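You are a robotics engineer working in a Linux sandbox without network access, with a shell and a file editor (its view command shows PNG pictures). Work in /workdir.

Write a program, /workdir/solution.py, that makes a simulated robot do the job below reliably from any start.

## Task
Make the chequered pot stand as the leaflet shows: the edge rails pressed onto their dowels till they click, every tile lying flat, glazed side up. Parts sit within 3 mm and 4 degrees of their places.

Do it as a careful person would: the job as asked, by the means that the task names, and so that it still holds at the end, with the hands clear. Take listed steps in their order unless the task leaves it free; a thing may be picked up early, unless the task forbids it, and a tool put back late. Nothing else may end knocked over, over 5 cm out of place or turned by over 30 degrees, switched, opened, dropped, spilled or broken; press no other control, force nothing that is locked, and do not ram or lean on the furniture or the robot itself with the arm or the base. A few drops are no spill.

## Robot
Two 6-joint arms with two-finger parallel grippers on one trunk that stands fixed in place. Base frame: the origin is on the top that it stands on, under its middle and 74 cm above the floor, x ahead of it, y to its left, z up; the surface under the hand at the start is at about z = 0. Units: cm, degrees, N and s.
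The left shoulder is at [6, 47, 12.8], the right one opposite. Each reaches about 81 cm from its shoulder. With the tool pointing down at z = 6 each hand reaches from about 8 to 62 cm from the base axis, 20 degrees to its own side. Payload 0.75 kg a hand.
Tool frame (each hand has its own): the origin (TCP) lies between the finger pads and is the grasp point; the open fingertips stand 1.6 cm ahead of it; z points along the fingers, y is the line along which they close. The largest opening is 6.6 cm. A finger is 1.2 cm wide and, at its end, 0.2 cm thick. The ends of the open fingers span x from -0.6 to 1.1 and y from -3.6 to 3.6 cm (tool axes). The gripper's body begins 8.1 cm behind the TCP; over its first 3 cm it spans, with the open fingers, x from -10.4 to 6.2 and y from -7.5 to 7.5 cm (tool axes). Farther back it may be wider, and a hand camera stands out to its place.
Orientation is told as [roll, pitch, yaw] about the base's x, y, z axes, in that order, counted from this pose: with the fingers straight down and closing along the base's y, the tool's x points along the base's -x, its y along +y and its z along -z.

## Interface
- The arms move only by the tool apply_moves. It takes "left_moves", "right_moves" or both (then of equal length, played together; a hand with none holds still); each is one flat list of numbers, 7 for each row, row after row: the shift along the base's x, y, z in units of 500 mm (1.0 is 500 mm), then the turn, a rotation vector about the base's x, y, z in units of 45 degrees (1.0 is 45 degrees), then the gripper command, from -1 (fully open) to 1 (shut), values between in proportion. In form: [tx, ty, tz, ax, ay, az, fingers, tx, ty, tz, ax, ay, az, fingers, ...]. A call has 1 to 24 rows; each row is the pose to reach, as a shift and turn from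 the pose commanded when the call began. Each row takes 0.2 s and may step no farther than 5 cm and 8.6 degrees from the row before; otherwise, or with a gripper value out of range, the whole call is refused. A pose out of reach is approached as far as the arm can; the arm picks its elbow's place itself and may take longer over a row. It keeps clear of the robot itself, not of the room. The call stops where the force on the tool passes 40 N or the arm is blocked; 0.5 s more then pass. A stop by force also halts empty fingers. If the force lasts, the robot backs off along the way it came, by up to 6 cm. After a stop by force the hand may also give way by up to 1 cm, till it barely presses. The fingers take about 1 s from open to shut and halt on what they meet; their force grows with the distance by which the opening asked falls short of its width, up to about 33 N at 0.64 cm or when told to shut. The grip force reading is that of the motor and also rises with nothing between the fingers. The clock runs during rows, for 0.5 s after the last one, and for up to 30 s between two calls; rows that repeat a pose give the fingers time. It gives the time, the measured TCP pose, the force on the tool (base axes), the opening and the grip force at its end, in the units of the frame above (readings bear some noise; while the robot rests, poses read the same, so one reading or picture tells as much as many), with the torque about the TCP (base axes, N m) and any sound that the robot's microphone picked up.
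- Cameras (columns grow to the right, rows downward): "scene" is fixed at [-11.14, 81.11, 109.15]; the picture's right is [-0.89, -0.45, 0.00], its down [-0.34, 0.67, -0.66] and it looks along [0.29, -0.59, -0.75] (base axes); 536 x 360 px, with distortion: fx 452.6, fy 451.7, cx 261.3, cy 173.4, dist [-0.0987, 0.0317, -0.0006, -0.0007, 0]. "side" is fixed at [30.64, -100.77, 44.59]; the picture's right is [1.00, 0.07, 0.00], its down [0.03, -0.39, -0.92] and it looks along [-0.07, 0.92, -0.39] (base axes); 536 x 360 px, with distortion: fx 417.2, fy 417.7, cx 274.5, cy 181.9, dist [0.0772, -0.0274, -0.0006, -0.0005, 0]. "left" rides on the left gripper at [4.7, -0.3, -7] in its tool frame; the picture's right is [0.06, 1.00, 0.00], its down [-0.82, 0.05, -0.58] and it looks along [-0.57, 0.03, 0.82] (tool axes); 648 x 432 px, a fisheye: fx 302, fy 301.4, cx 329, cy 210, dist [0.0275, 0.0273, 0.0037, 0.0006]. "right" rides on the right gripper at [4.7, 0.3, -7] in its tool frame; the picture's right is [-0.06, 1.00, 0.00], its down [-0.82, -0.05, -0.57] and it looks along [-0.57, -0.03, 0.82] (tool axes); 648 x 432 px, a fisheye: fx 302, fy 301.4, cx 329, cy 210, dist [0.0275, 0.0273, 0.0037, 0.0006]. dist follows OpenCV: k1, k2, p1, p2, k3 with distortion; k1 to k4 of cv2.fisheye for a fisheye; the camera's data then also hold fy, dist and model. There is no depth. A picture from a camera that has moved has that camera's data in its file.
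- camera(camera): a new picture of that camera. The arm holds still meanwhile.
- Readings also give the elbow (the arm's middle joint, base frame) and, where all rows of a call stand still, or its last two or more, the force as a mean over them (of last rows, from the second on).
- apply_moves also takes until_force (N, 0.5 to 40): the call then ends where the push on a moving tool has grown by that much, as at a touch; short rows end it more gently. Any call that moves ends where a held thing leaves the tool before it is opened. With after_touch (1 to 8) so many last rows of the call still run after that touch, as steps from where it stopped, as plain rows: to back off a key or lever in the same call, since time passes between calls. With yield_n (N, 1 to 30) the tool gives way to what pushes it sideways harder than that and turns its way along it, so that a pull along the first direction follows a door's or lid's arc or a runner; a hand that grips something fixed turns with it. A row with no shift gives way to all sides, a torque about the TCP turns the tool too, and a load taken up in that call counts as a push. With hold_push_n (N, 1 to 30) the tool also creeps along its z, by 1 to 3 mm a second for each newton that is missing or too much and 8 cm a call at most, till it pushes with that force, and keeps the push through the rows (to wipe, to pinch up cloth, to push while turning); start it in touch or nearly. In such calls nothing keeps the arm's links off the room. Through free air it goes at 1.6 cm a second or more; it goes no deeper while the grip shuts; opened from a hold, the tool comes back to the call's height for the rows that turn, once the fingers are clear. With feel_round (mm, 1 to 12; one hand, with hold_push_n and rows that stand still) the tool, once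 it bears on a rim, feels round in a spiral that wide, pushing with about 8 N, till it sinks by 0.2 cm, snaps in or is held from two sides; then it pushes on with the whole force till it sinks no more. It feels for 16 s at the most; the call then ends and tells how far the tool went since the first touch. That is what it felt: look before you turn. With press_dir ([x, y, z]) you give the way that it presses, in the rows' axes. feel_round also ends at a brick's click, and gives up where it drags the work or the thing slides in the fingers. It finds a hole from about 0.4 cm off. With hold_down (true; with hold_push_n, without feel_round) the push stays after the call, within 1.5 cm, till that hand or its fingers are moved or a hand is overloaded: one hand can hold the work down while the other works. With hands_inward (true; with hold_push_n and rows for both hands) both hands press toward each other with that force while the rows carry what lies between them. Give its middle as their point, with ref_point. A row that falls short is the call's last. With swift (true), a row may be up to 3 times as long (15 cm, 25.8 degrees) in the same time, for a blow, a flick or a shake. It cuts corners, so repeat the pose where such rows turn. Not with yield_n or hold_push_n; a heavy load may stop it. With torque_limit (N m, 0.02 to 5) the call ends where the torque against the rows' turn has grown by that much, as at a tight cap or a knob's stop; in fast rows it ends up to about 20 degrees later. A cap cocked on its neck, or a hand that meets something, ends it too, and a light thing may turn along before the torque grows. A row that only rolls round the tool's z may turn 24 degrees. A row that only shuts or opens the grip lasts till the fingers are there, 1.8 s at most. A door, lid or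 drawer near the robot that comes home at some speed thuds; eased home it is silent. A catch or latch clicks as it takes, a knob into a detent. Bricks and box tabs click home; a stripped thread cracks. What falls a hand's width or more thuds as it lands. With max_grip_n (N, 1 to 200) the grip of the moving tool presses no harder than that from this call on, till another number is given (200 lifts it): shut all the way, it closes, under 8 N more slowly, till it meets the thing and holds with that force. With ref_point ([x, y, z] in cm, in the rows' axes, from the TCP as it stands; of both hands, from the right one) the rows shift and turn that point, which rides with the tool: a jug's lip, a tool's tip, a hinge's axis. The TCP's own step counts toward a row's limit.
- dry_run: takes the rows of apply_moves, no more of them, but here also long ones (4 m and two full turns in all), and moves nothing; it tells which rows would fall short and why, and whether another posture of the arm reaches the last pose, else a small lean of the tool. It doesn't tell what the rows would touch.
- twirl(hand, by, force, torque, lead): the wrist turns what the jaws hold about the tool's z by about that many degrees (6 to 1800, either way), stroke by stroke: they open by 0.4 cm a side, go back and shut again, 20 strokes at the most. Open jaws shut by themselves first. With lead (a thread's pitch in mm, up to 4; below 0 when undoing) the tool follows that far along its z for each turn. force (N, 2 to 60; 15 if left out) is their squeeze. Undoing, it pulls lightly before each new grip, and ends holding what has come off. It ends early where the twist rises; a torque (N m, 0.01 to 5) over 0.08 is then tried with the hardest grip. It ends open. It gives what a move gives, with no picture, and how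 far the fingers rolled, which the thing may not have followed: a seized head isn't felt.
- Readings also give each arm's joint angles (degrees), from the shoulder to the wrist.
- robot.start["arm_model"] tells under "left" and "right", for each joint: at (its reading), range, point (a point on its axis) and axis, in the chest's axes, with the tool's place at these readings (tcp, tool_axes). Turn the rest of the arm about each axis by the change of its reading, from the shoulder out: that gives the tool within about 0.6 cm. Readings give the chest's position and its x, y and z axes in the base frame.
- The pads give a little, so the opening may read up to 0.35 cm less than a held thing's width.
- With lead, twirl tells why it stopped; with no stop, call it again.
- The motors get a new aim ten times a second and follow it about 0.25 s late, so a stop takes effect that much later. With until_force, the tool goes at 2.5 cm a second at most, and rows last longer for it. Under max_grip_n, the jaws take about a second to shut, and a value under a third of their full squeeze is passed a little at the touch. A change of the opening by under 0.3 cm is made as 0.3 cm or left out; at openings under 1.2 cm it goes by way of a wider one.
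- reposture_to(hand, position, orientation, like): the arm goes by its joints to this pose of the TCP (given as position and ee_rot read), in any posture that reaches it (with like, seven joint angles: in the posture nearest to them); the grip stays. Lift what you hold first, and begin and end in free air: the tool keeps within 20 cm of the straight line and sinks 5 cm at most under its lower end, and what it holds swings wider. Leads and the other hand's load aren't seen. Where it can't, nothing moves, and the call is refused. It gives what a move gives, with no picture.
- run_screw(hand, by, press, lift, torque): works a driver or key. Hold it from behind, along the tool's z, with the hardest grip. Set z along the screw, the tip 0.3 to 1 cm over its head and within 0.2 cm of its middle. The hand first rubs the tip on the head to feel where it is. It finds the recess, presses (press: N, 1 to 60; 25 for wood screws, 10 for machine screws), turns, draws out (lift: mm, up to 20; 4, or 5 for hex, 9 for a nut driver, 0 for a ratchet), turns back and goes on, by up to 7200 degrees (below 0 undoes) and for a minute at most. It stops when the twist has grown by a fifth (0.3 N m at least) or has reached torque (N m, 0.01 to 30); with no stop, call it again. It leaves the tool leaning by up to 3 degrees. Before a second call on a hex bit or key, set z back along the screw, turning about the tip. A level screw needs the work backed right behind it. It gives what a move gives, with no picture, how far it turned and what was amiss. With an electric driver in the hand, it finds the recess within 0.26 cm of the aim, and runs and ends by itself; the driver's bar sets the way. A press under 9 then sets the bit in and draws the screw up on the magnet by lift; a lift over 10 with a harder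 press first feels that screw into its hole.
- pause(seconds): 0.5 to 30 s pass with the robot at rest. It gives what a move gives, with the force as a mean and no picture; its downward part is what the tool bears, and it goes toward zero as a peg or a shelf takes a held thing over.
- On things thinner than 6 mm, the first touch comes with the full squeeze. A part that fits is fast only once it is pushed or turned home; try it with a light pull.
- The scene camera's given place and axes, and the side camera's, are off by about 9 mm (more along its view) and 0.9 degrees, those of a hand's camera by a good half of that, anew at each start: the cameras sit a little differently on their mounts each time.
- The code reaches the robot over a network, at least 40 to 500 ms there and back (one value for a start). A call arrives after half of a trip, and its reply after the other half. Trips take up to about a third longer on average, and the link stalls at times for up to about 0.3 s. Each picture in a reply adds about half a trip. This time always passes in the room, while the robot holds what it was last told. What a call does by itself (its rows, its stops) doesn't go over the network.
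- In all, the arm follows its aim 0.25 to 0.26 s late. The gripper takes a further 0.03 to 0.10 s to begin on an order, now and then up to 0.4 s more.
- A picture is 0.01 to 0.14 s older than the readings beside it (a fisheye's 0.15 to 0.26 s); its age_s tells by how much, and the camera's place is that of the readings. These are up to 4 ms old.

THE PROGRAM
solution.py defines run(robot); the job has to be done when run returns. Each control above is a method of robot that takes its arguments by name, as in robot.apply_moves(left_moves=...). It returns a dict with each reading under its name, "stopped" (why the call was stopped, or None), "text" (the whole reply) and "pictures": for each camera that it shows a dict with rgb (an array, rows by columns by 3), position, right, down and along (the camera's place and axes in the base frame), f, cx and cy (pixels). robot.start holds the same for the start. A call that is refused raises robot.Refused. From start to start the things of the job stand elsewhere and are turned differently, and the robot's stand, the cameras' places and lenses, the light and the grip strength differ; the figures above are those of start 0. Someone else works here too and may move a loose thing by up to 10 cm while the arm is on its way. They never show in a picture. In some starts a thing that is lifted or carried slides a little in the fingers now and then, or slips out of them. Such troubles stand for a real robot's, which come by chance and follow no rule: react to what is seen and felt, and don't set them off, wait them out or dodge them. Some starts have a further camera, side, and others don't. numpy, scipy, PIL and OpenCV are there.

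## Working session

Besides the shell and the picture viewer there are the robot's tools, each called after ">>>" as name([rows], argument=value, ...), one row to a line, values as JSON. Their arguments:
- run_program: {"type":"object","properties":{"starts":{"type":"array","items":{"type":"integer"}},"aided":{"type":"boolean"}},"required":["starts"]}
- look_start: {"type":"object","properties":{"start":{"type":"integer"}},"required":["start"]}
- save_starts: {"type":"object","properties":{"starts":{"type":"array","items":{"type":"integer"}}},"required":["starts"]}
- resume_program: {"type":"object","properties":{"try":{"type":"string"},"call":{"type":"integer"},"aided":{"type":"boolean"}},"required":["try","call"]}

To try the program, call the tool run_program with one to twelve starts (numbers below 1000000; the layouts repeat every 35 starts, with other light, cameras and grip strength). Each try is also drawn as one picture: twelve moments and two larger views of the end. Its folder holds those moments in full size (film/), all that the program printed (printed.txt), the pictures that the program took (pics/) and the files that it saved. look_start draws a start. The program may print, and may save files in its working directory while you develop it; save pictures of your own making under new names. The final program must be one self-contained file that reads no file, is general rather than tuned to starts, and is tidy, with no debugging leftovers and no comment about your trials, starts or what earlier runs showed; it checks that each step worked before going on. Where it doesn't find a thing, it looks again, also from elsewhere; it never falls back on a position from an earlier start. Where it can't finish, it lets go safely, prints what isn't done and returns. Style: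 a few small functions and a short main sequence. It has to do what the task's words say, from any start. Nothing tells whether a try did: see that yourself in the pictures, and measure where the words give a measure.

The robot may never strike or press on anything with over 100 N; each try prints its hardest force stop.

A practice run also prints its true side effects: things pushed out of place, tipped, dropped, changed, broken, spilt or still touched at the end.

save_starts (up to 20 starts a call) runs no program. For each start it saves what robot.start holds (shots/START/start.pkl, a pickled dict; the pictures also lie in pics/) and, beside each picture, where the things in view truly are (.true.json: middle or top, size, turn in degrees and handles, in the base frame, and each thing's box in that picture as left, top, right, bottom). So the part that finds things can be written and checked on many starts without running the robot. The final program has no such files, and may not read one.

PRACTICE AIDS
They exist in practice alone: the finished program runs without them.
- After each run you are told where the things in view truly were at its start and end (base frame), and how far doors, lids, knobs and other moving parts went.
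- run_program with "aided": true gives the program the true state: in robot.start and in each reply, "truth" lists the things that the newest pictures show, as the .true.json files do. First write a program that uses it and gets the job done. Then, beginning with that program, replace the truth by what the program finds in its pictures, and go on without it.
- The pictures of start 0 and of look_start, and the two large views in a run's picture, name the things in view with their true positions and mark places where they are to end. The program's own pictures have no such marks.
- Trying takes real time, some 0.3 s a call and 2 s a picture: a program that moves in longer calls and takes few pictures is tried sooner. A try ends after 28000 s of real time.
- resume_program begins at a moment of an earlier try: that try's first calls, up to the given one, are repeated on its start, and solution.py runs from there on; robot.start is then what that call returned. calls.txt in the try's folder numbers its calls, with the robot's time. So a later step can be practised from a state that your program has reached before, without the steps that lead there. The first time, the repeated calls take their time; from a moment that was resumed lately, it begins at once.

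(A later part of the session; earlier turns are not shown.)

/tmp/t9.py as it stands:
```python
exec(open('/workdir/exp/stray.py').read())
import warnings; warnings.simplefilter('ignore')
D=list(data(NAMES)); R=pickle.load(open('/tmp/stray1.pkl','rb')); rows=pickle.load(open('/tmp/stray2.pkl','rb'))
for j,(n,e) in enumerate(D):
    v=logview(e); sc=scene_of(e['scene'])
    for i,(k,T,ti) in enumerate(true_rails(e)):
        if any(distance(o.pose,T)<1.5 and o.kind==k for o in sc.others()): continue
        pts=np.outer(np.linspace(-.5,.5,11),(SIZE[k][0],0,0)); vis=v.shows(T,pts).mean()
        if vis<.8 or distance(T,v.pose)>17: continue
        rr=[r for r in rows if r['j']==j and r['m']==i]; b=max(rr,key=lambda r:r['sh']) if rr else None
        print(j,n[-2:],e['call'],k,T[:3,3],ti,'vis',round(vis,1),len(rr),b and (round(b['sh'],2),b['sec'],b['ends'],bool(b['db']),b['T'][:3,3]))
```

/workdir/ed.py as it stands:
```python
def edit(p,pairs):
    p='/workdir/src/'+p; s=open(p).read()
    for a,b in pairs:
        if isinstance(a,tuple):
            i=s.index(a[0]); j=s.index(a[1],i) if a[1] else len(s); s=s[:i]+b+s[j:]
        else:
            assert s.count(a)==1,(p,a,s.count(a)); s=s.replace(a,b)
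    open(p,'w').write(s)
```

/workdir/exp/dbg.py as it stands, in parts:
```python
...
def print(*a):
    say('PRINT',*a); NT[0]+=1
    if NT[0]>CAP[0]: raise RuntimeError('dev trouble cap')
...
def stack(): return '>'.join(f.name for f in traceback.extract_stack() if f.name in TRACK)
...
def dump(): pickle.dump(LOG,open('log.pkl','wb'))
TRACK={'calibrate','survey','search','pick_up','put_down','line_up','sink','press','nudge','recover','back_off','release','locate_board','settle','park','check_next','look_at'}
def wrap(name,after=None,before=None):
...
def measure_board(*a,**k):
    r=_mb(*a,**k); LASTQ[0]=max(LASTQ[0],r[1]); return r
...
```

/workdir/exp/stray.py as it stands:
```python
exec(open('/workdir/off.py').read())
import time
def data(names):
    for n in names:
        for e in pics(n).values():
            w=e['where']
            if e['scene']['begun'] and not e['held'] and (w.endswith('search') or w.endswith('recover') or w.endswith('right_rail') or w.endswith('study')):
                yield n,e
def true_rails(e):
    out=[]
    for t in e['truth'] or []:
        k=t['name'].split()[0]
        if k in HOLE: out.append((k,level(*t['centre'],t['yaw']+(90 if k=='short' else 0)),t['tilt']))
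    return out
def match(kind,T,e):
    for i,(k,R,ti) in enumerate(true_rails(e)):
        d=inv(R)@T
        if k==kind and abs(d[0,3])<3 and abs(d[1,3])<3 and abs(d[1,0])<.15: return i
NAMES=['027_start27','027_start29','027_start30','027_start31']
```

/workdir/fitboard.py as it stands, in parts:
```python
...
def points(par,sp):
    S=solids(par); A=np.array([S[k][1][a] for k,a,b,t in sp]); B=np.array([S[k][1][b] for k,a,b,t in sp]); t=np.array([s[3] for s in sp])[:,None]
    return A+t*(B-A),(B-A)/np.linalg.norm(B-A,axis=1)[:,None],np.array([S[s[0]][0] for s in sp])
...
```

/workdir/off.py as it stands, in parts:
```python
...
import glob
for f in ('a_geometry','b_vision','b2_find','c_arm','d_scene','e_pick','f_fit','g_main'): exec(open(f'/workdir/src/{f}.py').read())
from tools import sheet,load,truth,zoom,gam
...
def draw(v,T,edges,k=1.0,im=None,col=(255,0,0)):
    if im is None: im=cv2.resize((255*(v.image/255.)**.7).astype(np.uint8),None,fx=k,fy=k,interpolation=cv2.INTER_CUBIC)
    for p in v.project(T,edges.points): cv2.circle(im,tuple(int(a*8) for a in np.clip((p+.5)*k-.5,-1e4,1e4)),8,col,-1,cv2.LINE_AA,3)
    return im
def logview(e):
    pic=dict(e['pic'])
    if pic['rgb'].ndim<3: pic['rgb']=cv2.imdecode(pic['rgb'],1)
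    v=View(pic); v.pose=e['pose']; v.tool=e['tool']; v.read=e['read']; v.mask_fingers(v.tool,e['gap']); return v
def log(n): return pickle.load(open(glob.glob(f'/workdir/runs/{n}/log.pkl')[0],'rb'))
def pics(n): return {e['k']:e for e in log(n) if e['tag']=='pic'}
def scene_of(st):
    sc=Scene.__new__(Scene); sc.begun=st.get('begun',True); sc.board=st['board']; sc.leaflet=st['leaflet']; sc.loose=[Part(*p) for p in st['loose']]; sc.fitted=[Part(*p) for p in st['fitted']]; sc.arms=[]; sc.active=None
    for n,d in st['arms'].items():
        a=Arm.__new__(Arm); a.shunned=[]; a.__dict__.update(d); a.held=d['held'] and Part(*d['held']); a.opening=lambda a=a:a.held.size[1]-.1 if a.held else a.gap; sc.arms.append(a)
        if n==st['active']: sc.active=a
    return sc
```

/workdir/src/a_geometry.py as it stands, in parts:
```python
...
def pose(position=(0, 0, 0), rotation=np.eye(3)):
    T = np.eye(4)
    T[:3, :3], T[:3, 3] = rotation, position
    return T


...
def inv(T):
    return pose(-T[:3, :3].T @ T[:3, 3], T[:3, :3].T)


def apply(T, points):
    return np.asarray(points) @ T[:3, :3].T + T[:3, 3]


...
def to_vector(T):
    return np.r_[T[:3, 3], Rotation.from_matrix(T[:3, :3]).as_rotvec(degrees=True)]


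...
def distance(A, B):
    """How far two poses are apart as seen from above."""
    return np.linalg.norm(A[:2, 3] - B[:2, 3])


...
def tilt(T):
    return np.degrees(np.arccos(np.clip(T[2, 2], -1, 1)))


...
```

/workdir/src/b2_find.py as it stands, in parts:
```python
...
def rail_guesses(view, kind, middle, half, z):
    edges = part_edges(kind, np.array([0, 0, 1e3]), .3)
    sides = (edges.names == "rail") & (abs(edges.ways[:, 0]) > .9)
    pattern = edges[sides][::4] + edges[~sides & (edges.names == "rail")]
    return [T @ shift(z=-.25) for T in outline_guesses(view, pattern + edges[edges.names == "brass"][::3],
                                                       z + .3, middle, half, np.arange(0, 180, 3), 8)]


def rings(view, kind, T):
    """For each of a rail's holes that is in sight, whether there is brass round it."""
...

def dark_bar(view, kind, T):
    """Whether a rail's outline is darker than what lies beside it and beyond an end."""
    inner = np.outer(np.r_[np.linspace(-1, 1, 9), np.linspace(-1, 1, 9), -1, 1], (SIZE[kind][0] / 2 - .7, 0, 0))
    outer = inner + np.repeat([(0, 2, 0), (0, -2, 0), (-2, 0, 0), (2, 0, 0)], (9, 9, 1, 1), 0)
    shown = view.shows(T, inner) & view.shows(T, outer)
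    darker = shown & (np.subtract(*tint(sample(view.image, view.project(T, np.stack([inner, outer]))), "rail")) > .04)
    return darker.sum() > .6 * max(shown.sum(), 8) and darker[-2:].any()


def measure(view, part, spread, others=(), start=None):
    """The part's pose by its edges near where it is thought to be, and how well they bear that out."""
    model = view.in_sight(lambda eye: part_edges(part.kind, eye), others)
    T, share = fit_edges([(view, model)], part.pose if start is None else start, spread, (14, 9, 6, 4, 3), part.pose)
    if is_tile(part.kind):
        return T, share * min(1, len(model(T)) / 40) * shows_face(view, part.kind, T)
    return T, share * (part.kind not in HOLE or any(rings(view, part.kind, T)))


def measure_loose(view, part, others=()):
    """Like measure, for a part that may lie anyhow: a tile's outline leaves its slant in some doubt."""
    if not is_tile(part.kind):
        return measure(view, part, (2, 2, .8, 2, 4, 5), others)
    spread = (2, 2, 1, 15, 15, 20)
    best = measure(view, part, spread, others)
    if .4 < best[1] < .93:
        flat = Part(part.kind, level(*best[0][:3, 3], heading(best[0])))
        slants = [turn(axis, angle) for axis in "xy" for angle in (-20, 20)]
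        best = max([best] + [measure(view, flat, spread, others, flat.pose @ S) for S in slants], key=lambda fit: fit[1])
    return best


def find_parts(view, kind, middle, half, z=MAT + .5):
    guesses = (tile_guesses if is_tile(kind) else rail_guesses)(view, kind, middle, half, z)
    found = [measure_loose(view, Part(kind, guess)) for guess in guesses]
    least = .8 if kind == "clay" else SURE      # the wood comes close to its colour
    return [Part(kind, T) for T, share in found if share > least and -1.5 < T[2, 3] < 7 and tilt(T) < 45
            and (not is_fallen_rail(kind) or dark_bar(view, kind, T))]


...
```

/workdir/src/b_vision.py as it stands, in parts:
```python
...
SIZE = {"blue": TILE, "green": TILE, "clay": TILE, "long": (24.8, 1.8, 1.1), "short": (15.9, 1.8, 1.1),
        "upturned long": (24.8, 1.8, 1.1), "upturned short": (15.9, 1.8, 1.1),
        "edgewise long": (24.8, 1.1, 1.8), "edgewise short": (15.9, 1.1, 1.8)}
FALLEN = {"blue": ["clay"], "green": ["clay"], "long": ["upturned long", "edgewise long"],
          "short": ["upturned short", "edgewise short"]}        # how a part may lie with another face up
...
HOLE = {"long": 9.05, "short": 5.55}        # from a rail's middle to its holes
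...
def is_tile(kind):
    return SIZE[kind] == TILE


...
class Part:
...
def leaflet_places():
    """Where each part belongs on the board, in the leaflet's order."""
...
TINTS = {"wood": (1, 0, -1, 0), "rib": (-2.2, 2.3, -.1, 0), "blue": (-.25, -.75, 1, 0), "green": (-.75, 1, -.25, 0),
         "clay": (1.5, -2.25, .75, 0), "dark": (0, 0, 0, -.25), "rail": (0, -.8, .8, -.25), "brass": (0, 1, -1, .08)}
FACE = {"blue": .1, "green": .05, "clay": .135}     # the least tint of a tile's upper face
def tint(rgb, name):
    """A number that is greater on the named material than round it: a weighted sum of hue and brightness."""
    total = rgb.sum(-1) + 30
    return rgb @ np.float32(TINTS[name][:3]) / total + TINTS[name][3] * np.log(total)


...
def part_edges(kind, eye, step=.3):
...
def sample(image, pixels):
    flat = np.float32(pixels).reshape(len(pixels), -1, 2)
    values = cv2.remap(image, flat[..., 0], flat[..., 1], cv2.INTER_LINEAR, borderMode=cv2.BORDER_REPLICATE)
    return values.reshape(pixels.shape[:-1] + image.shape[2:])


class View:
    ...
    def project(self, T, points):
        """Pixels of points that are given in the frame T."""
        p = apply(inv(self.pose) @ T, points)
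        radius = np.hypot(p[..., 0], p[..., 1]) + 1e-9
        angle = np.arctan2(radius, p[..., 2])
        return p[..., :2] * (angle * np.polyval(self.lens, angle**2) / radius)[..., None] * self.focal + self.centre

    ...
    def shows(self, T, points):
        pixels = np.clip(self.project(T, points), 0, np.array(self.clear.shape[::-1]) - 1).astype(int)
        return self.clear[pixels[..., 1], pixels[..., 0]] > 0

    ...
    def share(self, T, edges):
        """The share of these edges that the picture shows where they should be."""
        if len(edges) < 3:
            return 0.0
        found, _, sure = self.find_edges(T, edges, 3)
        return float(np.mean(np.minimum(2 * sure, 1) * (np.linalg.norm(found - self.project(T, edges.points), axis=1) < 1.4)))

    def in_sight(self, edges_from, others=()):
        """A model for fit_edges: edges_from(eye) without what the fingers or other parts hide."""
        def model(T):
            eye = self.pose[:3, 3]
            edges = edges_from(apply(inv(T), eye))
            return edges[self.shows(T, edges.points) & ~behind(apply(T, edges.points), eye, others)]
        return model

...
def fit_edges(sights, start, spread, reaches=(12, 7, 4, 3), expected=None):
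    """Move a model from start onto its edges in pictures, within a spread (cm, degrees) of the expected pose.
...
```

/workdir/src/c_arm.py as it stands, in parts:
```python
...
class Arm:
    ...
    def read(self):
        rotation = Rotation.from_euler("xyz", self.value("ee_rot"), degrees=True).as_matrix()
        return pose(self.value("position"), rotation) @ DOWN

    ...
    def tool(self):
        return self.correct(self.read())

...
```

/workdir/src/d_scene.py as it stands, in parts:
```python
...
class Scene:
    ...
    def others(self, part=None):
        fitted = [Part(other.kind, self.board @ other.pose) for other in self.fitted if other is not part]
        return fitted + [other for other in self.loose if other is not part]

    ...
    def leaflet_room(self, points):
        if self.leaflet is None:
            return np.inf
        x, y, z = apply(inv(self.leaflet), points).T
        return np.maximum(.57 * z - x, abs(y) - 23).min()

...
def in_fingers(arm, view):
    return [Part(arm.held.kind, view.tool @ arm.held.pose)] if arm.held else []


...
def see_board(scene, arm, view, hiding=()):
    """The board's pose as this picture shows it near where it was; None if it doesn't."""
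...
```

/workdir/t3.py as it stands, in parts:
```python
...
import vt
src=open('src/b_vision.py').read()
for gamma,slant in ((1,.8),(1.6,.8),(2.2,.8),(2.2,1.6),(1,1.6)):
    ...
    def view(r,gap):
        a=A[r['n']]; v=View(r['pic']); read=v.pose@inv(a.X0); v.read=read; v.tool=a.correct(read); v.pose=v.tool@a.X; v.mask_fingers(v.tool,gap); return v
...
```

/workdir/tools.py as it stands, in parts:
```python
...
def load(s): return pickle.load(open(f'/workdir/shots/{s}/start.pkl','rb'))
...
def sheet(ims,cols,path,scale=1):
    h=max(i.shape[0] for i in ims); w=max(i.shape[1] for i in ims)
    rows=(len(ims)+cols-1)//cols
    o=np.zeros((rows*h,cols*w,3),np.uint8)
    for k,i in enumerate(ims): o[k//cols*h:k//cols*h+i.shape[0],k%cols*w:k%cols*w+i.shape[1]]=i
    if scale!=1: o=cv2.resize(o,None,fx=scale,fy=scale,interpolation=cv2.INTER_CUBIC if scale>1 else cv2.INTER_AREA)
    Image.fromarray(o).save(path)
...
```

View /tmp/a.png

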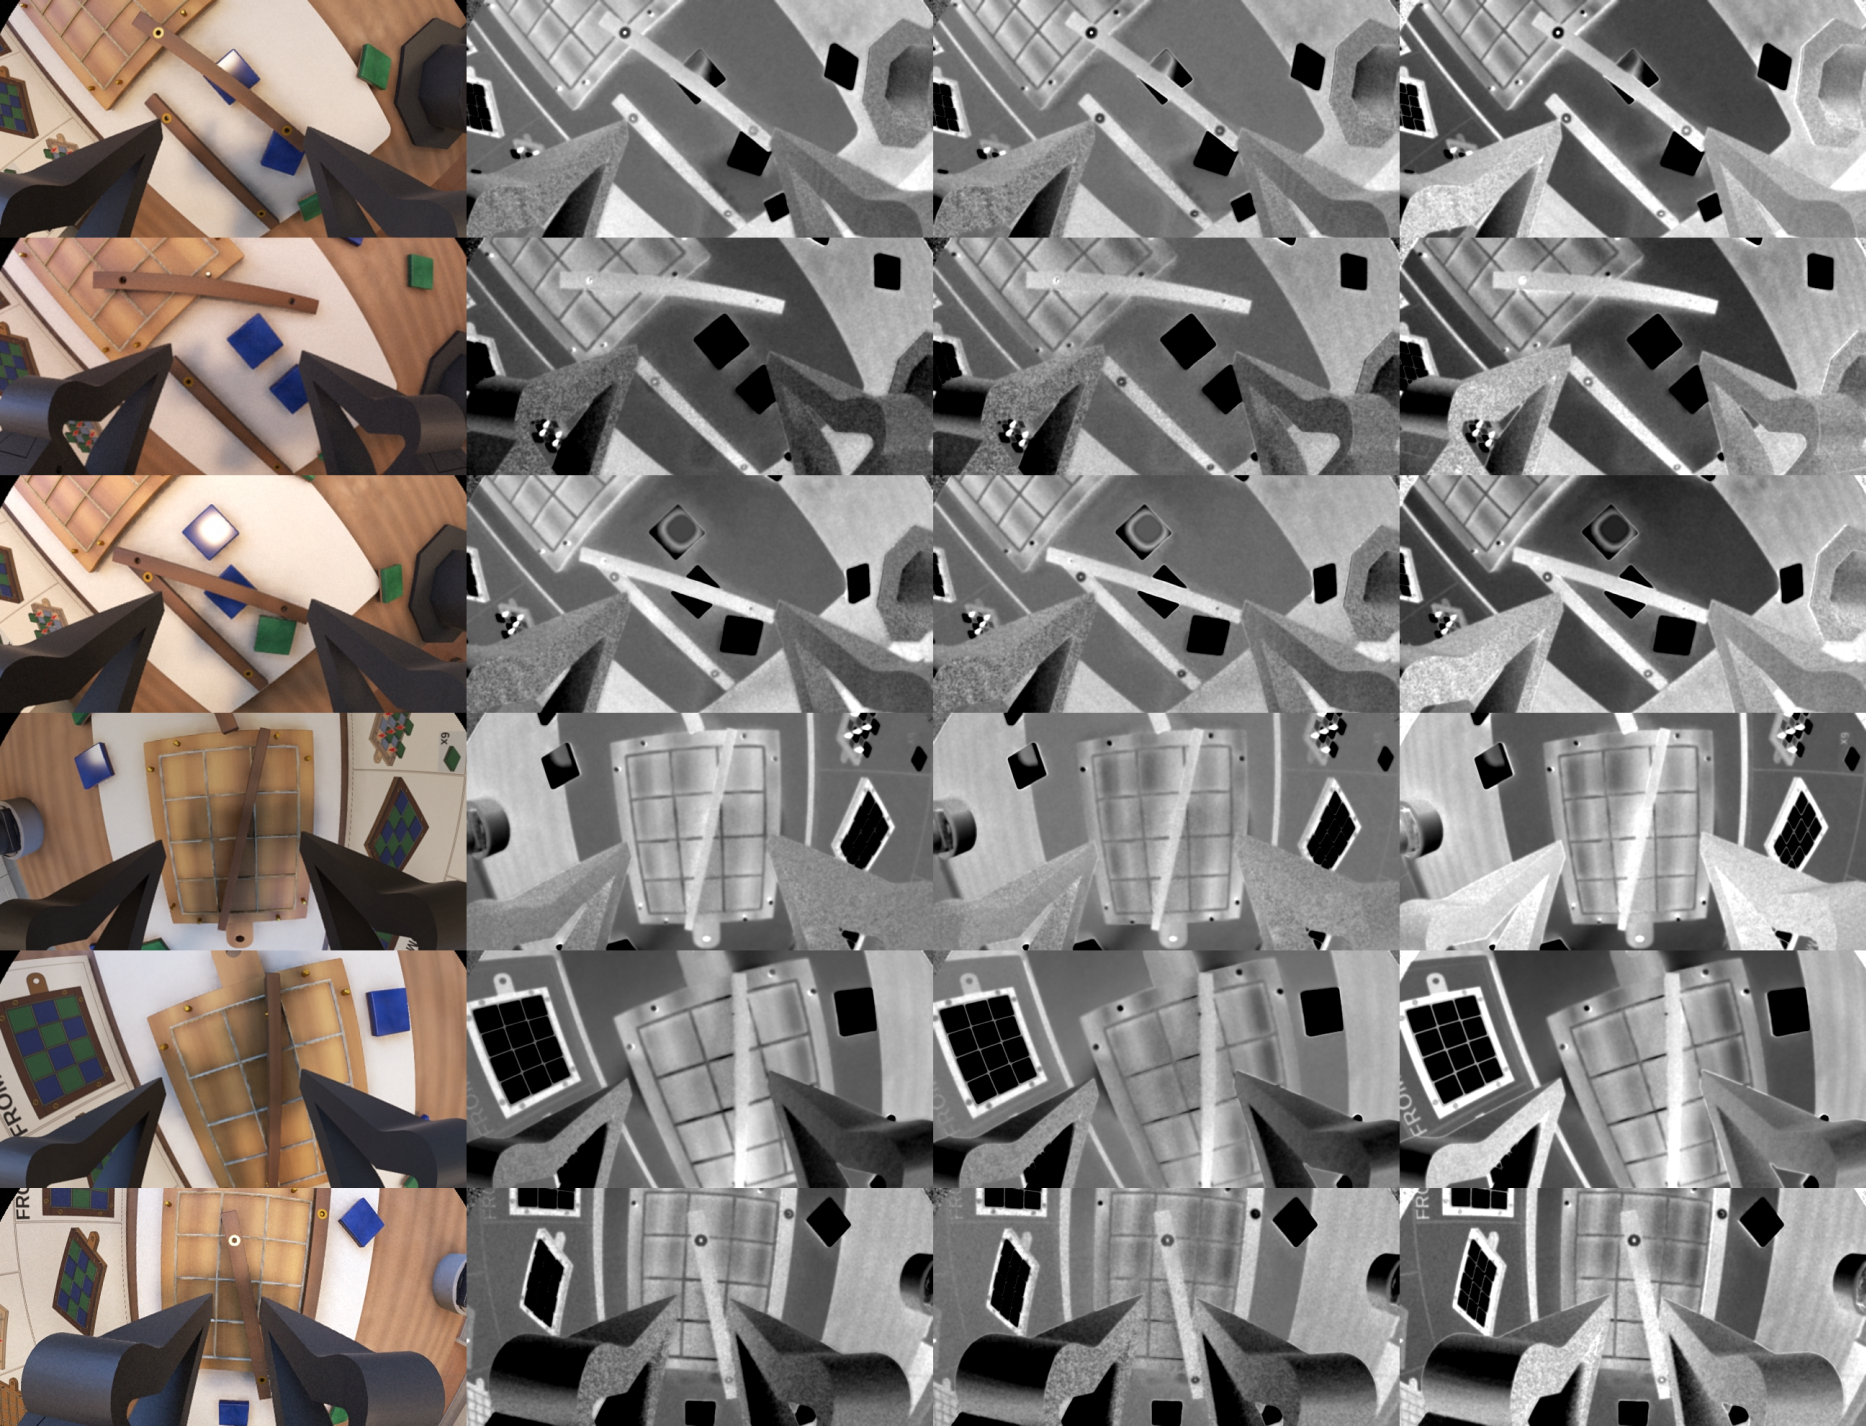

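```bash
cd /workdir && cat > /tmp/t11.py <<'E'
exec(open('/workdir/exp/stray.py').read())
import warnings; warnings.simplefilter('ignore')
import multiprocessing as mp
_t=tint
def tint(rgb,name):
    if name!='rail': return _t(rgb,name)
    total=rgb.sum(-1)+30
    return (2*(rgb[...,0]-rgb[...,1])-1.4*abs(rgb[...,1]-rgb[...,2]))/total-.08*np.log(total)
D=list(data(NAMES))
def feats(v,kind,T):
    k2='upturned '+kind; L=SIZE[kind][0]
    E=v.in_sight(lambda eye:part_edges(k2,eye))(T); x=E.points[:,0]; side=abs(E.ways[:,0])>.9
    n=6; sec=[]
    for i in range(n):
        m=side&(x>=-L/2+i*L/n)&(x<-L/2+(i+1)*L/n)
        sec.append(v.share(T,E[m]) if m.sum()>=8 else np.nan)
    ends=[v.share(T,E[~side&(s*x>0)]) if (~side&(s*x>0)).sum()>=3 else np.nan for s in(-1,1)]
    return np.array(sec),np.array(ends),dark_bar(v,k2,T)
def work(j):
    n,e=D[j]; v=logview(e); out=[]; sc=scene_of(e['scene'])
    for kind in ('long',):
        k2='upturned '+kind; model=v.in_sight(lambda eye:part_edges(k2,eye))
        for z in (1.8,3,4.2):
            for g in rail_guesses(v,k2,v.pose[:2,3],28,z):
                T,sh=fit_edges([(v,model)],g,(2,2,1,30,8,5),(14,9,6,4,3))
                s,en,db=feats(v,kind,T)
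                out.append(dict(j=j,kind=kind,z=z,g=g,T=T,sh=sh,sec=s,ends=en,db=db,m=match(kind,T,e),gm=match(kind,g,e),room=sc.leaflet_room(T[None,:3,3])))
    return out
cv2.setNumThreads(1)
with mp.Pool(2) as p: rows=sum(p.map(work,range(len(D)),1),[])
pickle.dump(rows,open('/tmp/stray2.pkl','wb'))
E
OMP_NUM_THREADS=1 python3 /tmp/t11.py; sed -i "s/if vis<.8/if k=='short' or vis<.8/; s/'vis',round(vis,1),len(rr)/'vis',round(vis,1),sum(r['j']==j and r['gm']==i for r in rows),len(rr)/" /tmp/t9.py; python3 /tmp/t9.py | sed 's/array//g; s/np.float64//g' | cut -c1-200
```

```text
0 27 62 long [33.3 25.3  3.4] 2 vis 0.9 3 3 ((0.93), ([0.76, 0.89, 0.95, 0.96, 1.  , 1.  ]), ([ 1., nan]), True, ([32.94, 25.82,  4.13]))
2 27 105 long [33.3 25.3  3.4] 2 vis 0.9 5 6 ((0.92), ([0.64, 0.92, 1.  , 1.  , 1.  , 1.  ]), ([ 1., nan]), True, ([33.06, 25.21,  3.04]))
54 29 61 long [32.3  7.6  3.4] 171 vis 1.0 8 6 ((0.91), ([0.98, 0.87, 0.8 , 0.96, 0.89, 0.88]), ([1., 1.]), True, ([32.42,  7.68,  3.35]))
58 29 107 long [36.7 -0.3  3.8] 0 vis 0.9 3 3 ((0.76), ([0.32, 0.44, 0.81, 0.95, 1.  , 1.  ]), ([nan,  1.]), True, ([36.74,  0.74,  3.18]))
60 29 130 long [24.1 -9.2  2.8] 168 vis 0.8 6 6 ((0.94), ([ nan, 0.89, 0.99, 0.82, 1.  , 1.  ]), ([ nan, 0.71]), False, ([ 25.84, -11.28,   3.12]))
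61 29 132 long [24.1 -9.2  2.8] 168 vis 0.9 4 5 ((0.97), ([ nan, 0.97, 1.  , 1.  , 1.  , 0.91]), ([ nan, 0.77]), False, ([ 25.89, -11.2 ,   3.21]))
62 29 134 long [24.1 -9.2  2.8] 168 vis 0.9 7 5 ((0.87), ([ nan, 0.81, 0.72, 1.  , 1.  , 0.88]), ([ nan, 0.82]), False, ([ 26.02, -10.7 ,   1.89]))
87 30 59 long [36.5 19.8  2.9] 179 vis 0.9 7 6 ((0.96), ([0.43, 0.46, 0.5 , 0.57, 0.5 , 0.53]), ([0.71,  nan]), False, ([35.56, 20.51,  4.16]))
88 30 78 long [33.9 19.   3. ] 172 vis 0.8 4 5 ((0.86), ([1.  , 0.71, 0.62, 1.  , 0.96, 0.92]), ([nan,  1.]), True, ([33.71, 19.09,  2.9 ]))
89 30 81 long [25.3 18.   2.1] 90 vis 1.0 6 6 ((0.55), ([0.52, 0.5 , 0.72, 0.7 , 0.5 , 0.38]), ([0.57,  nan]), True, ([24.89, 19.27,  4.25]))
90 30 83 long [25.3 18.   2.1] 90 vis 0.9 6 6 ((0.57), ([0.58, 0.59, 0.57, 0.53, 0.54, 0.51]), ([0.03,  nan]), False, ([24.77, 19.86,  1.83]))
91 30 85 long [25.3 18.   2.1] 90 vis 0.9 6 6 ((0.58), ([0.5 , 0.5 , 0.5 , 0.64, 0.65, 0.55]), ([0.57,  nan]), True, ([25.43, 17.77,  2.96]))
91 30 85 long [33.9 19.   3. ] 172 vis 0.9 5 5 ((1.0), ([ 1.,  1.,  1.,  1.,  1., nan]), ([0.94,  nan]), False, ([32.99, 20.74,  1.82]))
94 30 109 long [33.9 19.   3. ] 172 vis 1.0 7 6 ((0.9), ([0.92, 1.  , 1.  , 0.61, 0.82, 1.  ]), ([0.93, 1.  ]), True, ([33.64, 19.1 ,  2.9 ]))
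99 30 121 long [37.9 -5.   4.1] 90 vis 1.0 6 6 ((0.59), ([0.59, 0.64, 0.6 , 0.59, 0.5 , 0.61]), ([0.43, 0.99]), True, ([37.87, -4.13,  1.57]))
115 30 155 long [33.9 19.   3. ] 172 vis 1.0 6 6 ((0.98), ([0.85, 1.  , 0.97, 1.  , 1.  , 1.  ]), ([0.96, 1.  ]), False, ([33.54, 18.52,  3.41]))
116 30 157 long [33.9 19.   3. ] 172 vis 0.9 6 5 ((1.0), ([1.  , 1.  , 0.99, 1.  , 1.  , 1.  ]), ([0.93,  nan]), False, ([32.93, 20.78,  1.91]))
117 30 159 long [33.9 19.   3. ] 172 vis 0.9 6 5 ((0.98), ([1.  , 1.  , 1.  , 0.98, 1.  ,  nan]), ([0.71,  nan]), False, ([32.67, 21.63,  2.94]))
118 30 162 long [33.9 19.   3. ] 172 vis 0.8 5 6 ((0.91), ([0.92, 1.  , 0.99, 0.64, 0.93, 1.  ]), ([nan,  1.]), True, ([33.43, 19.49,  2.04]))
119 30 165 long [37.9 -5.   4.1] 90 vis 0.8 1 1 ((0.76), ([0.15, 0.17, 0.02, 0.61, 0.77, 0.64]), ([0.57, 0.86]), True, ([37.72, -5.12,  4.09]))
120 30 167 long [37.9 -5.   4.1] 90 vis 1.0 5 6 ((0.59), ([0.19, 0.17, 0.33, 0.51, 0.64, 0.55]), ([0.78, 0.  ]), True, ([37.35, -5.62,  1.55]))
121 30 169 long [37.9 -5.   4.1] 90 vis 1.0 5 5 ((0.55), ([0.33, 0.64, 0.47, 0.58, 0.67, 0.62]), ([ nan, 0.51]), False, ([37.14, -6.66,  4.16]))
122 30 175 long [37.9 -5.   4.1] 90 vis 1.0 7 7 ((0.57), ([0.64, 0.54, 0.53, 0.44, 0.51, 0.68]), ([0.78, 0.57]), True, ([37.52, -5.54,  3.54]))
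137 30 239 long [37.7 -5.   4.1] 90 vis 0.9 3 2 ((0.6), ([0.56, 0.51, 0.75, 0.69, 0.68, 0.53]), ([0.01, 0.61]), True, ([38.09, -2.87,  3.28]))
138 30 245 long [37.7 -5.   4.1] 90 vis 0.9 5 4 ((0.83), ([0.78, 0.99, 0.94, 0.85, 0.62, 0.96]), ([0.71, 0.24]), True, ([38.  , -6.68,  1.74]))
146 31 62 long [28.3 22.8  3. ] 6 vis 0.9 4 3 ((0.79), ([0.29, 0.5 , 1.  , 1.  , 1.  , 1.  ]), ([0.72,  nan]), False, ([28.27, 22.95,  3.05]))
148 31 116 long [27.6 23.8  3.3] 36 vis 1.0 5 6 ((0.96), ([0.96, 0.89, 1.  , 1.  , 1.  , 1.  ]), ([0.86, 0.86]), True, ([27.56, 23.55,  3.63]))
149 31 118 long [27.6 23.8  3.3] 36 vis 0.9 4 3 ((0.96), ([0.96, 0.86, 1.  , 1.  , 1.  , 1.  ]), ([0.86,  nan]), True, ([27.39, 24.14,  4.14]))
150 31 120 long [27.6 23.8  3.3] 36 vis 0.9 4 3 ((0.97), ([0.84, 0.96, 1.  , 1.  , 1.  , 1.  ]), ([ 1., nan]), True, ([27.65, 24.19,  4.13]))
151 31 138 long [35.5  9.   3.8] 0 vis 1.0 3 3 ((0.81), ([0.52, 0.7 , 0.91, 0.93, 0.93, 1.  ]), ([1., 1.]), True, ([35.52,  8.67,  3.46]))
152 31 140 long [35.5  9.   3.8] 0 vis 1.0 2 2 ((0.85), ([0.49, 0.89, 0.93, 1.  , 0.93, 1.  ]), ([1., 1.]), True, ([35.45,  8.81,  3.53]))
```

```bash
cd /workdir && cat > /tmp/e.py <<'E'
from ed import edit
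edit('b_vision.py',[
('''"rail": (0, -.8, .8, -.25)''','''"rail": (2, -2, 0, -.08)'''),
('''    return rgb @ np.float32(TINTS[name][:3]) / total + TINTS[name][3] * np.log(total)
''','''    hue = rgb @ np.float32(TINTS[name][:3])
    if name == "rail":      # redder than both the yellowish board and a blue tile
        hue -= 1.4 * abs(rgb[..., 1] - rgb[..., 2])
    return hue / total + TINTS[name][3] * np.log(total)
''')])
E
cp -r src src_027; python3 /tmp/e.py; cat > /tmp/t12.py <<'E'
import sys
src=sys.argv[1]
exec(open('/workdir/off.py').read().replace('/workdir/src/',f'/workdir/{src}/'))
import multiprocessing as mp
cv2.setNumThreads(1)
def tr(e,T,kind):
    ts=[t for t in e['truth'] or [] if t['name'].startswith(kind)]
    return min(ts,key=lambda t:np.linalg.norm(T[:3,3]-t['centre'])) if ts else None
def work(n):
    out=[]
    for e in pics(n).values():
        w=e['where']; sc=scene_of(e['scene'])
        if sc.board is None: continue
        if w.endswith('survey'):
            v=logview(e)
            for k in HOLE:
                for p in find_parts(v,k,v.pose[:2,3],32):
                    if sum(rings(v,k,p.pose))==2: t=tr(e,p.pose,k); out.append(('survey',n,e['k'],k,p.pose,t and p.pose[:3,3]-t['centre']))
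        elif e['held'] and e['held'][0] in HOLE:
            v=logview(e); part=Part(e['held'][0],v.tool@e['held'][1])
            first=w.endswith('pick_up'); give=np.array((0,.15,0,4,0,4) if first else (0,.004,0,.7,0,.7))
            T,sh=measure(v,part,give+(.6,0,.5,0,6,0)); out.append(('held',n,e['k'],part.kind,T,sh))
        elif w.endswith('back_off') and len(sc.fitted)<4:
            v=logview(e); sc.active.held=None
            pl=min([p for p in leaflet_places() if p.kind in HOLE],key=lambda p:distance(sc.board@p.pose,v.tool))
            b=see_board(sc,sc.active,v,[Part(pl.kind,sc.board@pl.pose)])
            if b is not None:
                part=Part(pl.kind,b@pl.pose); T,sh=measure(v,part,(.5,.5,.3,1,3,2),sc.others(pl)); out.append(('inspect',n,e['k'],pl.kind,inv(part.pose)@T,sh))
        elif w.endswith('pick_up') and len(sc.fitted)<4 and not e['held']:
            v=logview(e); part=min([p for p in sc.loose if p.kind in HOLE],key=lambda p:distance(p.pose,v.tool))
            T,sh=measure_loose(v,part,sc.others(part)); out.append(('pick',n,e['k'],part.kind,T,sh))
        elif w.endswith('line_up') and len(sc.fitted)>=4 and e['k']%3==0:
            v=logview(e); T,sh=measure_board(v,sc.board,sc.fitted,(1,1,.3,.8,.8,2),in_fingers(sc.active,v)+sc.loose); out.append(('board',n,e['k'],'',T,sh))
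    return out
N=sorted(p.split('/')[-1] for p in glob.glob('/workdir/runs/026_*'))
with mp.Pool(2) as p: pickle.dump(sum(p.map(work,N,1),[]),open(f'/tmp/cmp_{src}.pkl','wb'))
E
export OMP_NUM_THREADS=1; time python3 /tmp/t12.py src_027; python3 /tmp/t12.py src
cat > /tmp/t13.py <<'E'
exec(open('/workdir/off.py').read())
A,B=(pickle.load(open(f'/tmp/cmp_{s}.pkl','rb')) for s in ('src_027','src'))
for X in (A,B):
    d=[r[5] for r in X if r[0]=='survey' and r[5] is not None]; ok=[x for x in d if np.hypot(*x[:2])<2]
    print('survey',len(d),len(ok),np.std(ok,0),len({(r[1],r[2],r[3],round((r[4][0,3]-r[5][0]))) for r in X if r[0]=='survey' and r[5] is not None and np.hypot(*r[5][:2])<2}))
for tag in ('held','inspect','pick','board'):
    a={r[1:3]:r for r in A if r[0]==tag}; b={r[1:3]:r for r in B if r[0]==tag}; ks=[k for k in a if k in b]
    d=np.array([to_vector(inv(a[k][4])@b[k][4]) for k in ks]); sa,sb=(np.array([x[k][5] for k in ks]) for x in (a,b))
    print(tag,len(a),len(b),'diff med',np.median(abs(d),0).round(3),'95%',np.percentile(abs(d),95,0),'share',np.percentile(sa,(0,5,25,50)),np.percentile(sb,(0,5,25,50)))
    if tag=='inspect':
        for x in (a,b):
            o=np.array([to_vector(x[k][4]) for k in ks]); print('   ',np.median(o,0),np.percentile(abs(o-np.median(o,0)),(50,90),0))
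E
python3 /tmp/t13.py
```

```text
survey 104 103 [0.22 0.21 0.16] 101
survey 102 101 [0.21 0.21 0.16] 101
held 151 151 diff med [0.   0.   0.   0.01 0.01 0.  ] 95% [0.01 0.   0.01 0.09 0.11 0.01] share [0.57 0.8  0.87 0.92] [0.58 0.8  0.87 0.93]
inspect 47 47 diff med [0.   0.   0.01 0.   0.09 0.01] 95% [0.04 0.17 0.12 0.02 0.44 0.89] share [0.44 0.55 0.63 0.81] [0.61 0.63 0.73 0.88]
    [-0.   -0.01  0.1   0.   -0.31 -0.09] [[0.03 0.08 0.08 0.01 0.32 0.14]
 [0.11 0.12 0.15 0.05 0.71 0.75]]
    [ 0.    0.03  0.05  0.   -0.33 -0.11] [[0.03 0.05 0.04 0.02 0.24 0.1 ]
 [0.13 0.11 0.23 0.06 0.75 0.55]]
pick 122 122 diff med [0. 0. 0. 0. 0. 0.] 95% [0.02 0.   0.01 0.05 0.24 0.02] share [0.   0.82 0.93 0.96] [0.   0.78 0.92 0.96]
board 97 97 diff med [0. 0. 0. 0. 0. 0.] 95% [0.   0.   0.   0.02 0.02 0.01] share [0.63 0.73 0.79 0.82] [0.62 0.73 0.79 0.82]
real	0m49.868s
user	1m36.628s
sys	0m0.707s
```

```bash
cd /workdir && cat > /tmp/e.py <<'E'
from ed import edit
edit('b2_find.py',[
(('def dark_bar','def measure('),'''def whole_bar(view, kind, T):
    """Whether a bar of a rail's colour fills the rail's outline, and ends with it."""
    half = SIZE[kind][0] / 2
    x = np.arange(-half - 2.5, half + 2.6, .5)
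    across = np.stack(np.broadcast_arrays(x[:, None], np.array([0, -1.9, 1.9]), 0), -1)
    tints = tint(sample(cv2.GaussianBlur(view.image, (0, 0), 1.5), view.project(T, across)), "rail")
    bar, shown = tints[:, 0] - tints[:, 1:].mean(1) > .025, view.shows(T, across).sum(1) > 1
    inside = bar[shown & (abs(x) < half - .4)]
    beyond = [bar[shown & (x * end > half + .7)] for end in (1, -1)]
    return (len(inside) > 2.6 * half and inside.mean() > .8 and sum(map(len, beyond)) > 1
            and all(end.sum() <= len(end) / 2 for end in beyond))


'''),
('dark_bar(view, kind, T))]','whole_bar(view, kind, T))]'),
('''    if not is_tile(part.kind):
        return measure(view, part, (2, 2, .8, 2, 4, 5), others)''','''    if not is_tile(part.kind):
        return measure(view, part, (2, 2, .8, 2, 4, 5), others)'''),
])
E
python3 /tmp/e.py; cat > /tmp/t14.py <<'E'
exec(open('/workdir/exp/stray.py').read())
import multiprocessing as mp
cv2.setNumThreads(1)
D=list(data(NAMES))
def work(j):
    n,e=D[j]; v=logview(e); out=[]; sc=scene_of(e['scene'])
    for kind in ('long','short'):
      if kind=='short' and not (n.endswith('29') and e['call']>190): continue
      for z in (1.7,3.7):
        for k2 in FALLEN[kind]:
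            for g in rail_guesses(v,k2,v.pose[:2,3],32,z):
                T,sh=measure_loose(v,Part(k2,g))
                out.append(dict(j=j,kind=kind,k2=k2,z=z,g=g,T=T,sh=sh,m=match(kind,T,e),gm=match(kind,g,e),room=sc.leaflet_room(T[None,:3,3])))
    return out
with mp.Pool(2) as p: rows=sum(p.map(work,range(len(D)),1),[])
pickle.dump(rows,open('/tmp/stray3.pkl','wb'))
E
export OMP_NUM_THREADS=1; time python3 /tmp/t14.py; cat > /tmp/t15.py <<'E'
exec(open('/workdir/exp/stray.py').read())
D=list(data(NAMES)); rows=pickle.load(open('/tmp/stray3.pkl','rb'))
def covers(other,T,L,eye):
    points=apply(T,np.outer(np.linspace(-.4,.4,5),(L,0,0)))
    lv=eye+(points-eye)*(other.pose[2,3]-eye[2])/(points[:,2:]-eye[2])
    return (abs(apply(inv(other.pose),lv)[:,:2])<(other.size[0]/2+2,1.6)).all(1).mean()>.5
def known(r):
    e=D[r['j']][1]; sc=scene_of(e['scene'])
    ks=[o for o in sc.others() if o.kind in HOLE]
    if r['kind']=='short': ks+=[Part(k,T) for k,T,_ in true_rails(e) if k=='long']
    return any(covers(o,r['T'],SIZE[r['kind']][0],e['pose'][:3,3]) for o in ks)
rows=[r for r in rows if r['room']>3 and -1.5<r['T'][2,3]<7 and r['sh']>.5 and not known(r)]
V={}
for r in rows:
    if r['j'] not in V: V={r['j']:logview(D[r['j']][1])}
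    r['wb']=whole_bar(V[r['j']],r['k2'],r['T'])
def lead(r):
    for i,(k,R,ti) in enumerate(true_rails(D[r['j']][1])):
        d=inv(R)@r['T']
        if k==r['kind'] and abs(d[0,3])<7 and abs(d[1,3])<3 and abs(d[1,0])<.15: return i
for th in (.7,.6,.5):
    good=[r for r in rows if r['wb'] and r['sh']>th]
    tp={(r['j'],lead(r)) for r in good if lead(r) is not None}; fp={(r['j'],r['kind'],*np.round(r['T'][:2,3]/4)):r for r in good if lead(r) is None}
    cases={}
    for j,m in tp:
        k,T,ti=true_rails(D[j][1])[m]; key=(D[j][0][-2:],k,int(T[0,3]),int(T[1,3]),int(ti)); cases[key]=cases.get(key,0)+1
    print(th,'tp',len(tp),'fp',len(fp),sorted(cases.items()))
    if th==.6: F=list(fp.values())
ims=[]
for r in F[:12]:
    v=logview(D[r['j']][1]); k2=r['k2']
    im=draw(v,r['T'],v.in_sight(lambda eye:part_edges(k2,eye))(r['T'])); cv2.putText(im,f"{len(ims)} {r['kind']}",(5,20),0,.7,(255,255,0),2); ims.append(im)
    print(len(ims)-1,r['k2'],r['T'][:3,3],round(tilt(r['T'])),round(r['sh'],2))
if ims: sheet(ims,4,'/tmp/a.png',.75)
E
python3 /tmp/t15.py
```

```text
0.7 tp 41 fp 30 [(('27', 'long', 33, 25, 2), 2), (('29', 'long', 24, -9, 168), 4), (('29', 'long', 32, 7, 171), 3), (('30', 'long', 25, 18, 90), 3), (('30', 'long', 33, 19, 172), 16), (('30', 'long', 36, 19, 179), 1), (('30', 'long', 37, -5, 90), 6), (('31', 'long', 27, 23, 36), 3), (('31', 'long', 28, 22, 6), 1), (('31', 'long', 35, 9, 0), 2)]
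0.6 tp 46 fp 41 [(('27', 'long', 33, 25, 2), 2), (('29', 'long', 24, -9, 168), 4), (('29', 'long', 32, 7, 171), 4), (('29', 'long', 36, 0, 0), 1), (('29', 'short', 39, -33, 8), 1), (('30', 'long', 25, 18, 90), 3), (('30', 'long', 33, 19, 172), 17), (('30', 'long', 36, 19, 179), 1), (('30', 'long', 37, -5, 90), 7), (('31', 'long', 27, 23, 36), 3), (('31', 'long', 28, 22, 6), 1), (('31', 'long', 35, 9, 0), 2)]
0.5 tp 48 fp 68 [(('27', 'long', 33, 25, 2), 2), (('29', 'long', 24, -9, 168), 4), (('29', 'long', 32, 7, 171), 4), (('29', 'long', 36, 0, 0), 1), (('29', 'short', 39, -33, 8), 1), (('30', 'long', 25, 18, 90), 3), (('30', 'long', 33, 19, 172), 17), (('30', 'long', 36, 19, 179), 1), (('30', 'long', 37, -5, 90), 8), (('31', 'long', 27, 23, 36), 4), (('31', 'long', 28, 22, 6), 1), (('31', 'long', 35, 9, 0), 2)]
0 upturned long [33.69  1.97  1.59] 1 0.67
1 edgewise long [32.27  2.98  3.57] 1 0.64
2 edgewise long [36.8   1.76  3.78] 3 0.6
3 upturned long [51.05 -1.1   4.8 ] 3 0.67
4 edgewise long [ 51.19 -25.02   3.73] 0 0.61
5 upturned long [28.05 -6.4   2.27] 3 0.81
6 upturned long [28.02 -3.75  2.03] 2 0.61
7 upturned long [ 17.68 -36.75   1.79] 1 0.71
8 upturned long [ 18.85 -35.16   3.31] 2 0.72
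9 edgewise long [ 17.73 -39.06   1.66] 1 0.68
10 edgewise long [ 18.38 -38.79   2.77] 3 0.67
11 upturned short [ 45.43 -16.78   3.08] 2 0.84
real	2m15.735s
user	4m26.709s
sys	0m0.236s
```

View /tmp/a.png

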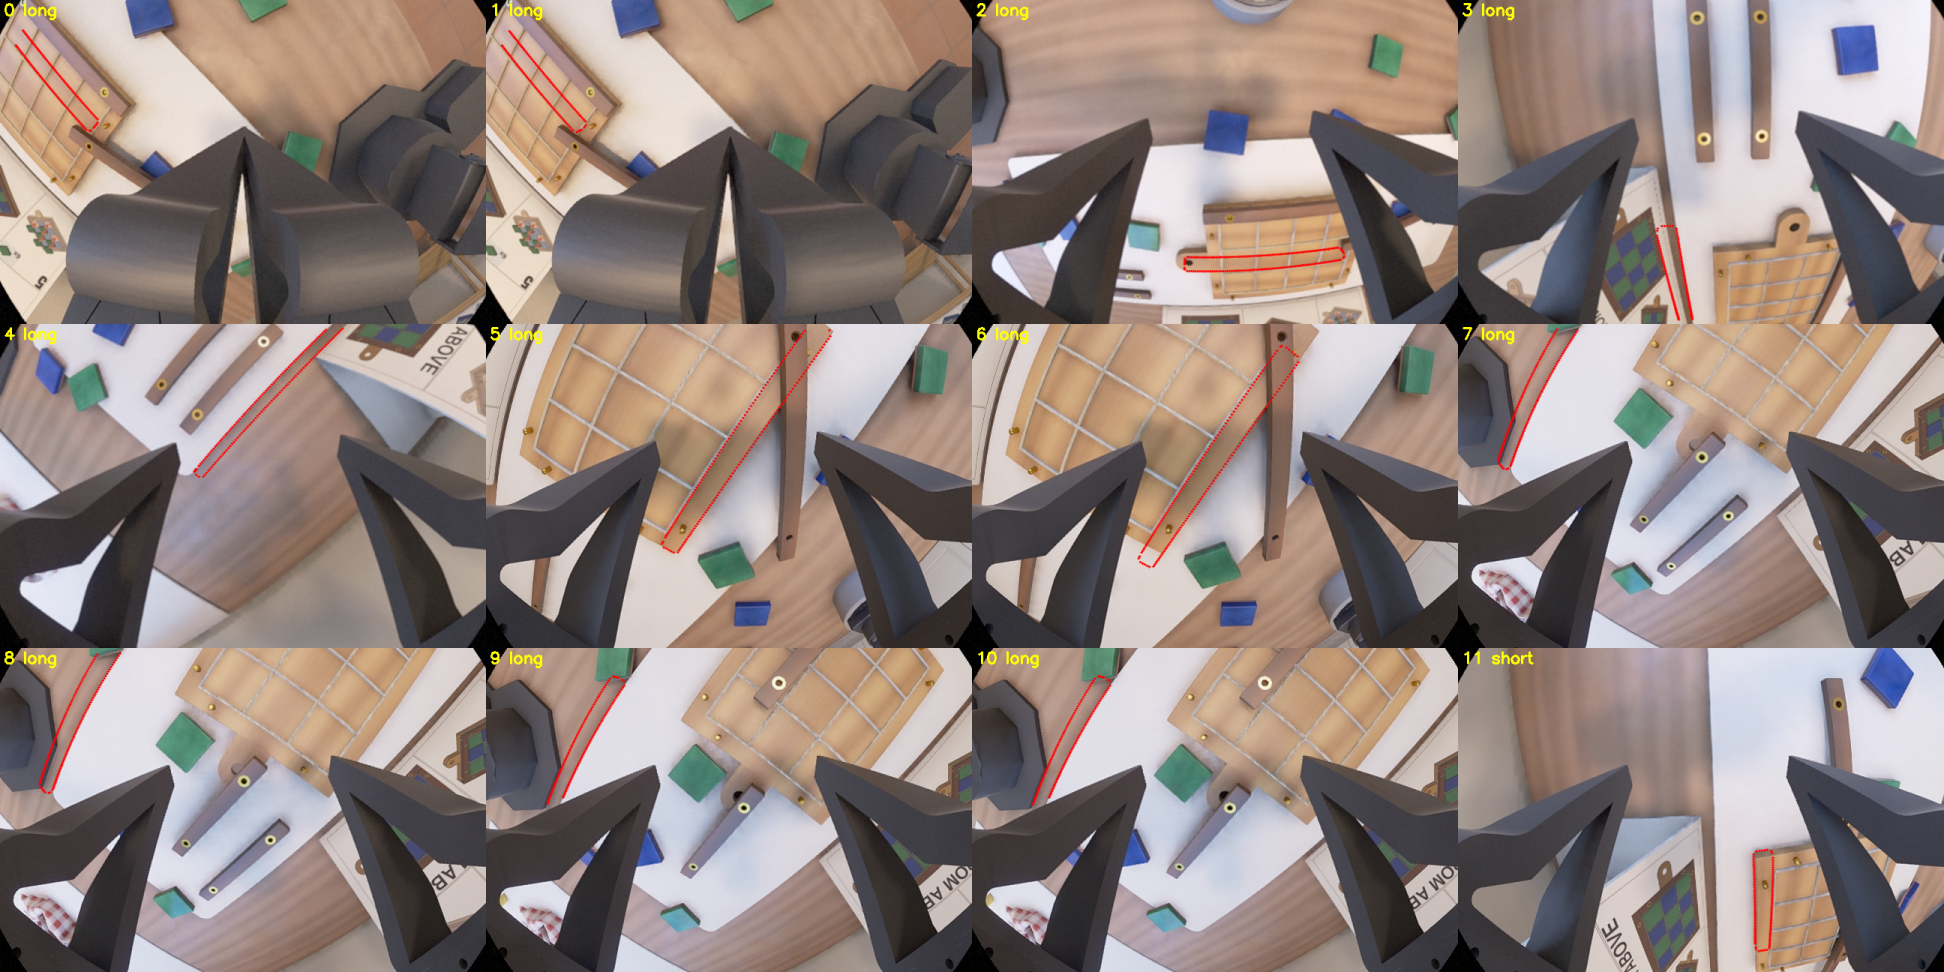

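```bash
cd /workdir && cat > /tmp/t16.py <<'E'
exec(open('/tmp/t15.py').read().split("V={}")[0])
def lead(r):
    for i,(k,R,ti) in enumerate(true_rails(D[r['j']][1])):
        d=inv(R)@r['T']
        if k==r['kind'] and abs(d[0,3])<7 and abs(d[1,3])<3 and abs(d[1,0])<.15: return i
V={}
for r in rows:
    if r['j'] not in V: v=logview(D[r['j']][1]); V={r['j']:(v,cv2.GaussianBlur(v.image,(0,0),1.5))}
    v,im=V[r['j']]; half=SIZE[r['kind']][0]/2; x=np.arange(-half-2.5,half+2.6,.5); r['x']=x; r['half']=half
    across=np.stack(np.broadcast_arrays(x[:,None],np.array([0,-1.9,1.9,-2.8,2.8]),0),-1)
    r['t']=tint(sample(im,v.project(r['T'],across)),'rail'); r['s']=v.shows(r['T'],across); r['lead']=lead(r)
def wb(r,thr,sh,mode):
    t=np.where(r['s'],r['t'],-9); x,half=r['x'],r['half']
    side=t[:,1:3].max(1) if mode==0 else t[:,1:].max(1) if mode==1 else np.maximum(t[:,[1,3]].mean(1),t[:,[2,4]].mean(1))
    bar,shown=t[:,0]-side>thr,r['s'][:,0]&r['s'][:,1:3].any(1)
    inside=bar[shown&(abs(x)<half-.4)]; beyond=[bar[shown&(x*e>half+.7)] for e in (1,-1)]
    return len(inside)>2.6*half and inside.mean()>sh and sum(map(len,beyond))>1 and all(e.sum()<=len(e)/2 for e in beyond)
for mode in (0,1):
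 for thr in (.015,.025,.035):
  for sh in (.6,.7,.8):
   o=[]
   for th in (.6,.7):
    good=[r for r in rows if r['sh']>th and wb(r,thr,sh,mode)]
    tp={(r['j'],r['lead']) for r in good if r['lead'] is not None}; fp={(r['j'],r['kind'],*np.round(r['T'][:2,3]/4)):r for r in good if r['lead'] is None}
    cases={(D[j][0][-2:],)+tuple(true_rails(D[j][1])[m][1][:2,3].astype(int)) for j,m in tp}
    o.append((len(tp),len(fp),len(cases)))
   print(mode,thr,sh,o)
E
python3 /tmp/t16.py
```

```text
0 0.015 0.6 [(46, 70, 13), (41, 47, 11)]
0 0.015 0.7 [(45, 53, 12), (41, 37, 11)]
0 0.015 0.8 [(42, 38, 12), (41, 28, 11)]
0 0.025 0.6 [(49, 65, 13), (43, 43, 12)]
0 0.025 0.7 [(48, 52, 13), (43, 35, 12)]
0 0.025 0.8 [(43, 36, 12), (41, 25, 11)]
0 0.035 0.6 [(50, 66, 13), (44, 43, 12)]
0 0.035 0.7 [(48, 48, 13), (42, 31, 11)]
0 0.035 0.8 [(42, 33, 11), (40, 22, 10)]
1 0.015 0.6 [(48, 71, 13), (42, 43, 11)]
1 0.015 0.7 [(47, 51, 12), (42, 31, 11)]
1 0.015 0.8 [(44, 23, 12), (42, 20, 11)]
1 0.025 0.6 [(50, 67, 13), (44, 39, 12)]
1 0.025 0.7 [(49, 49, 13), (44, 29, 12)]
1 0.025 0.8 [(44, 16, 12), (42, 14, 11)]
1 0.035 0.6 [(50, 65, 13), (44, 38, 12)]
1 0.035 0.7 [(48, 37, 13), (42, 22, 11)]
1 0.035 0.8 [(42, 12, 11), (40, 10, 10)]
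```

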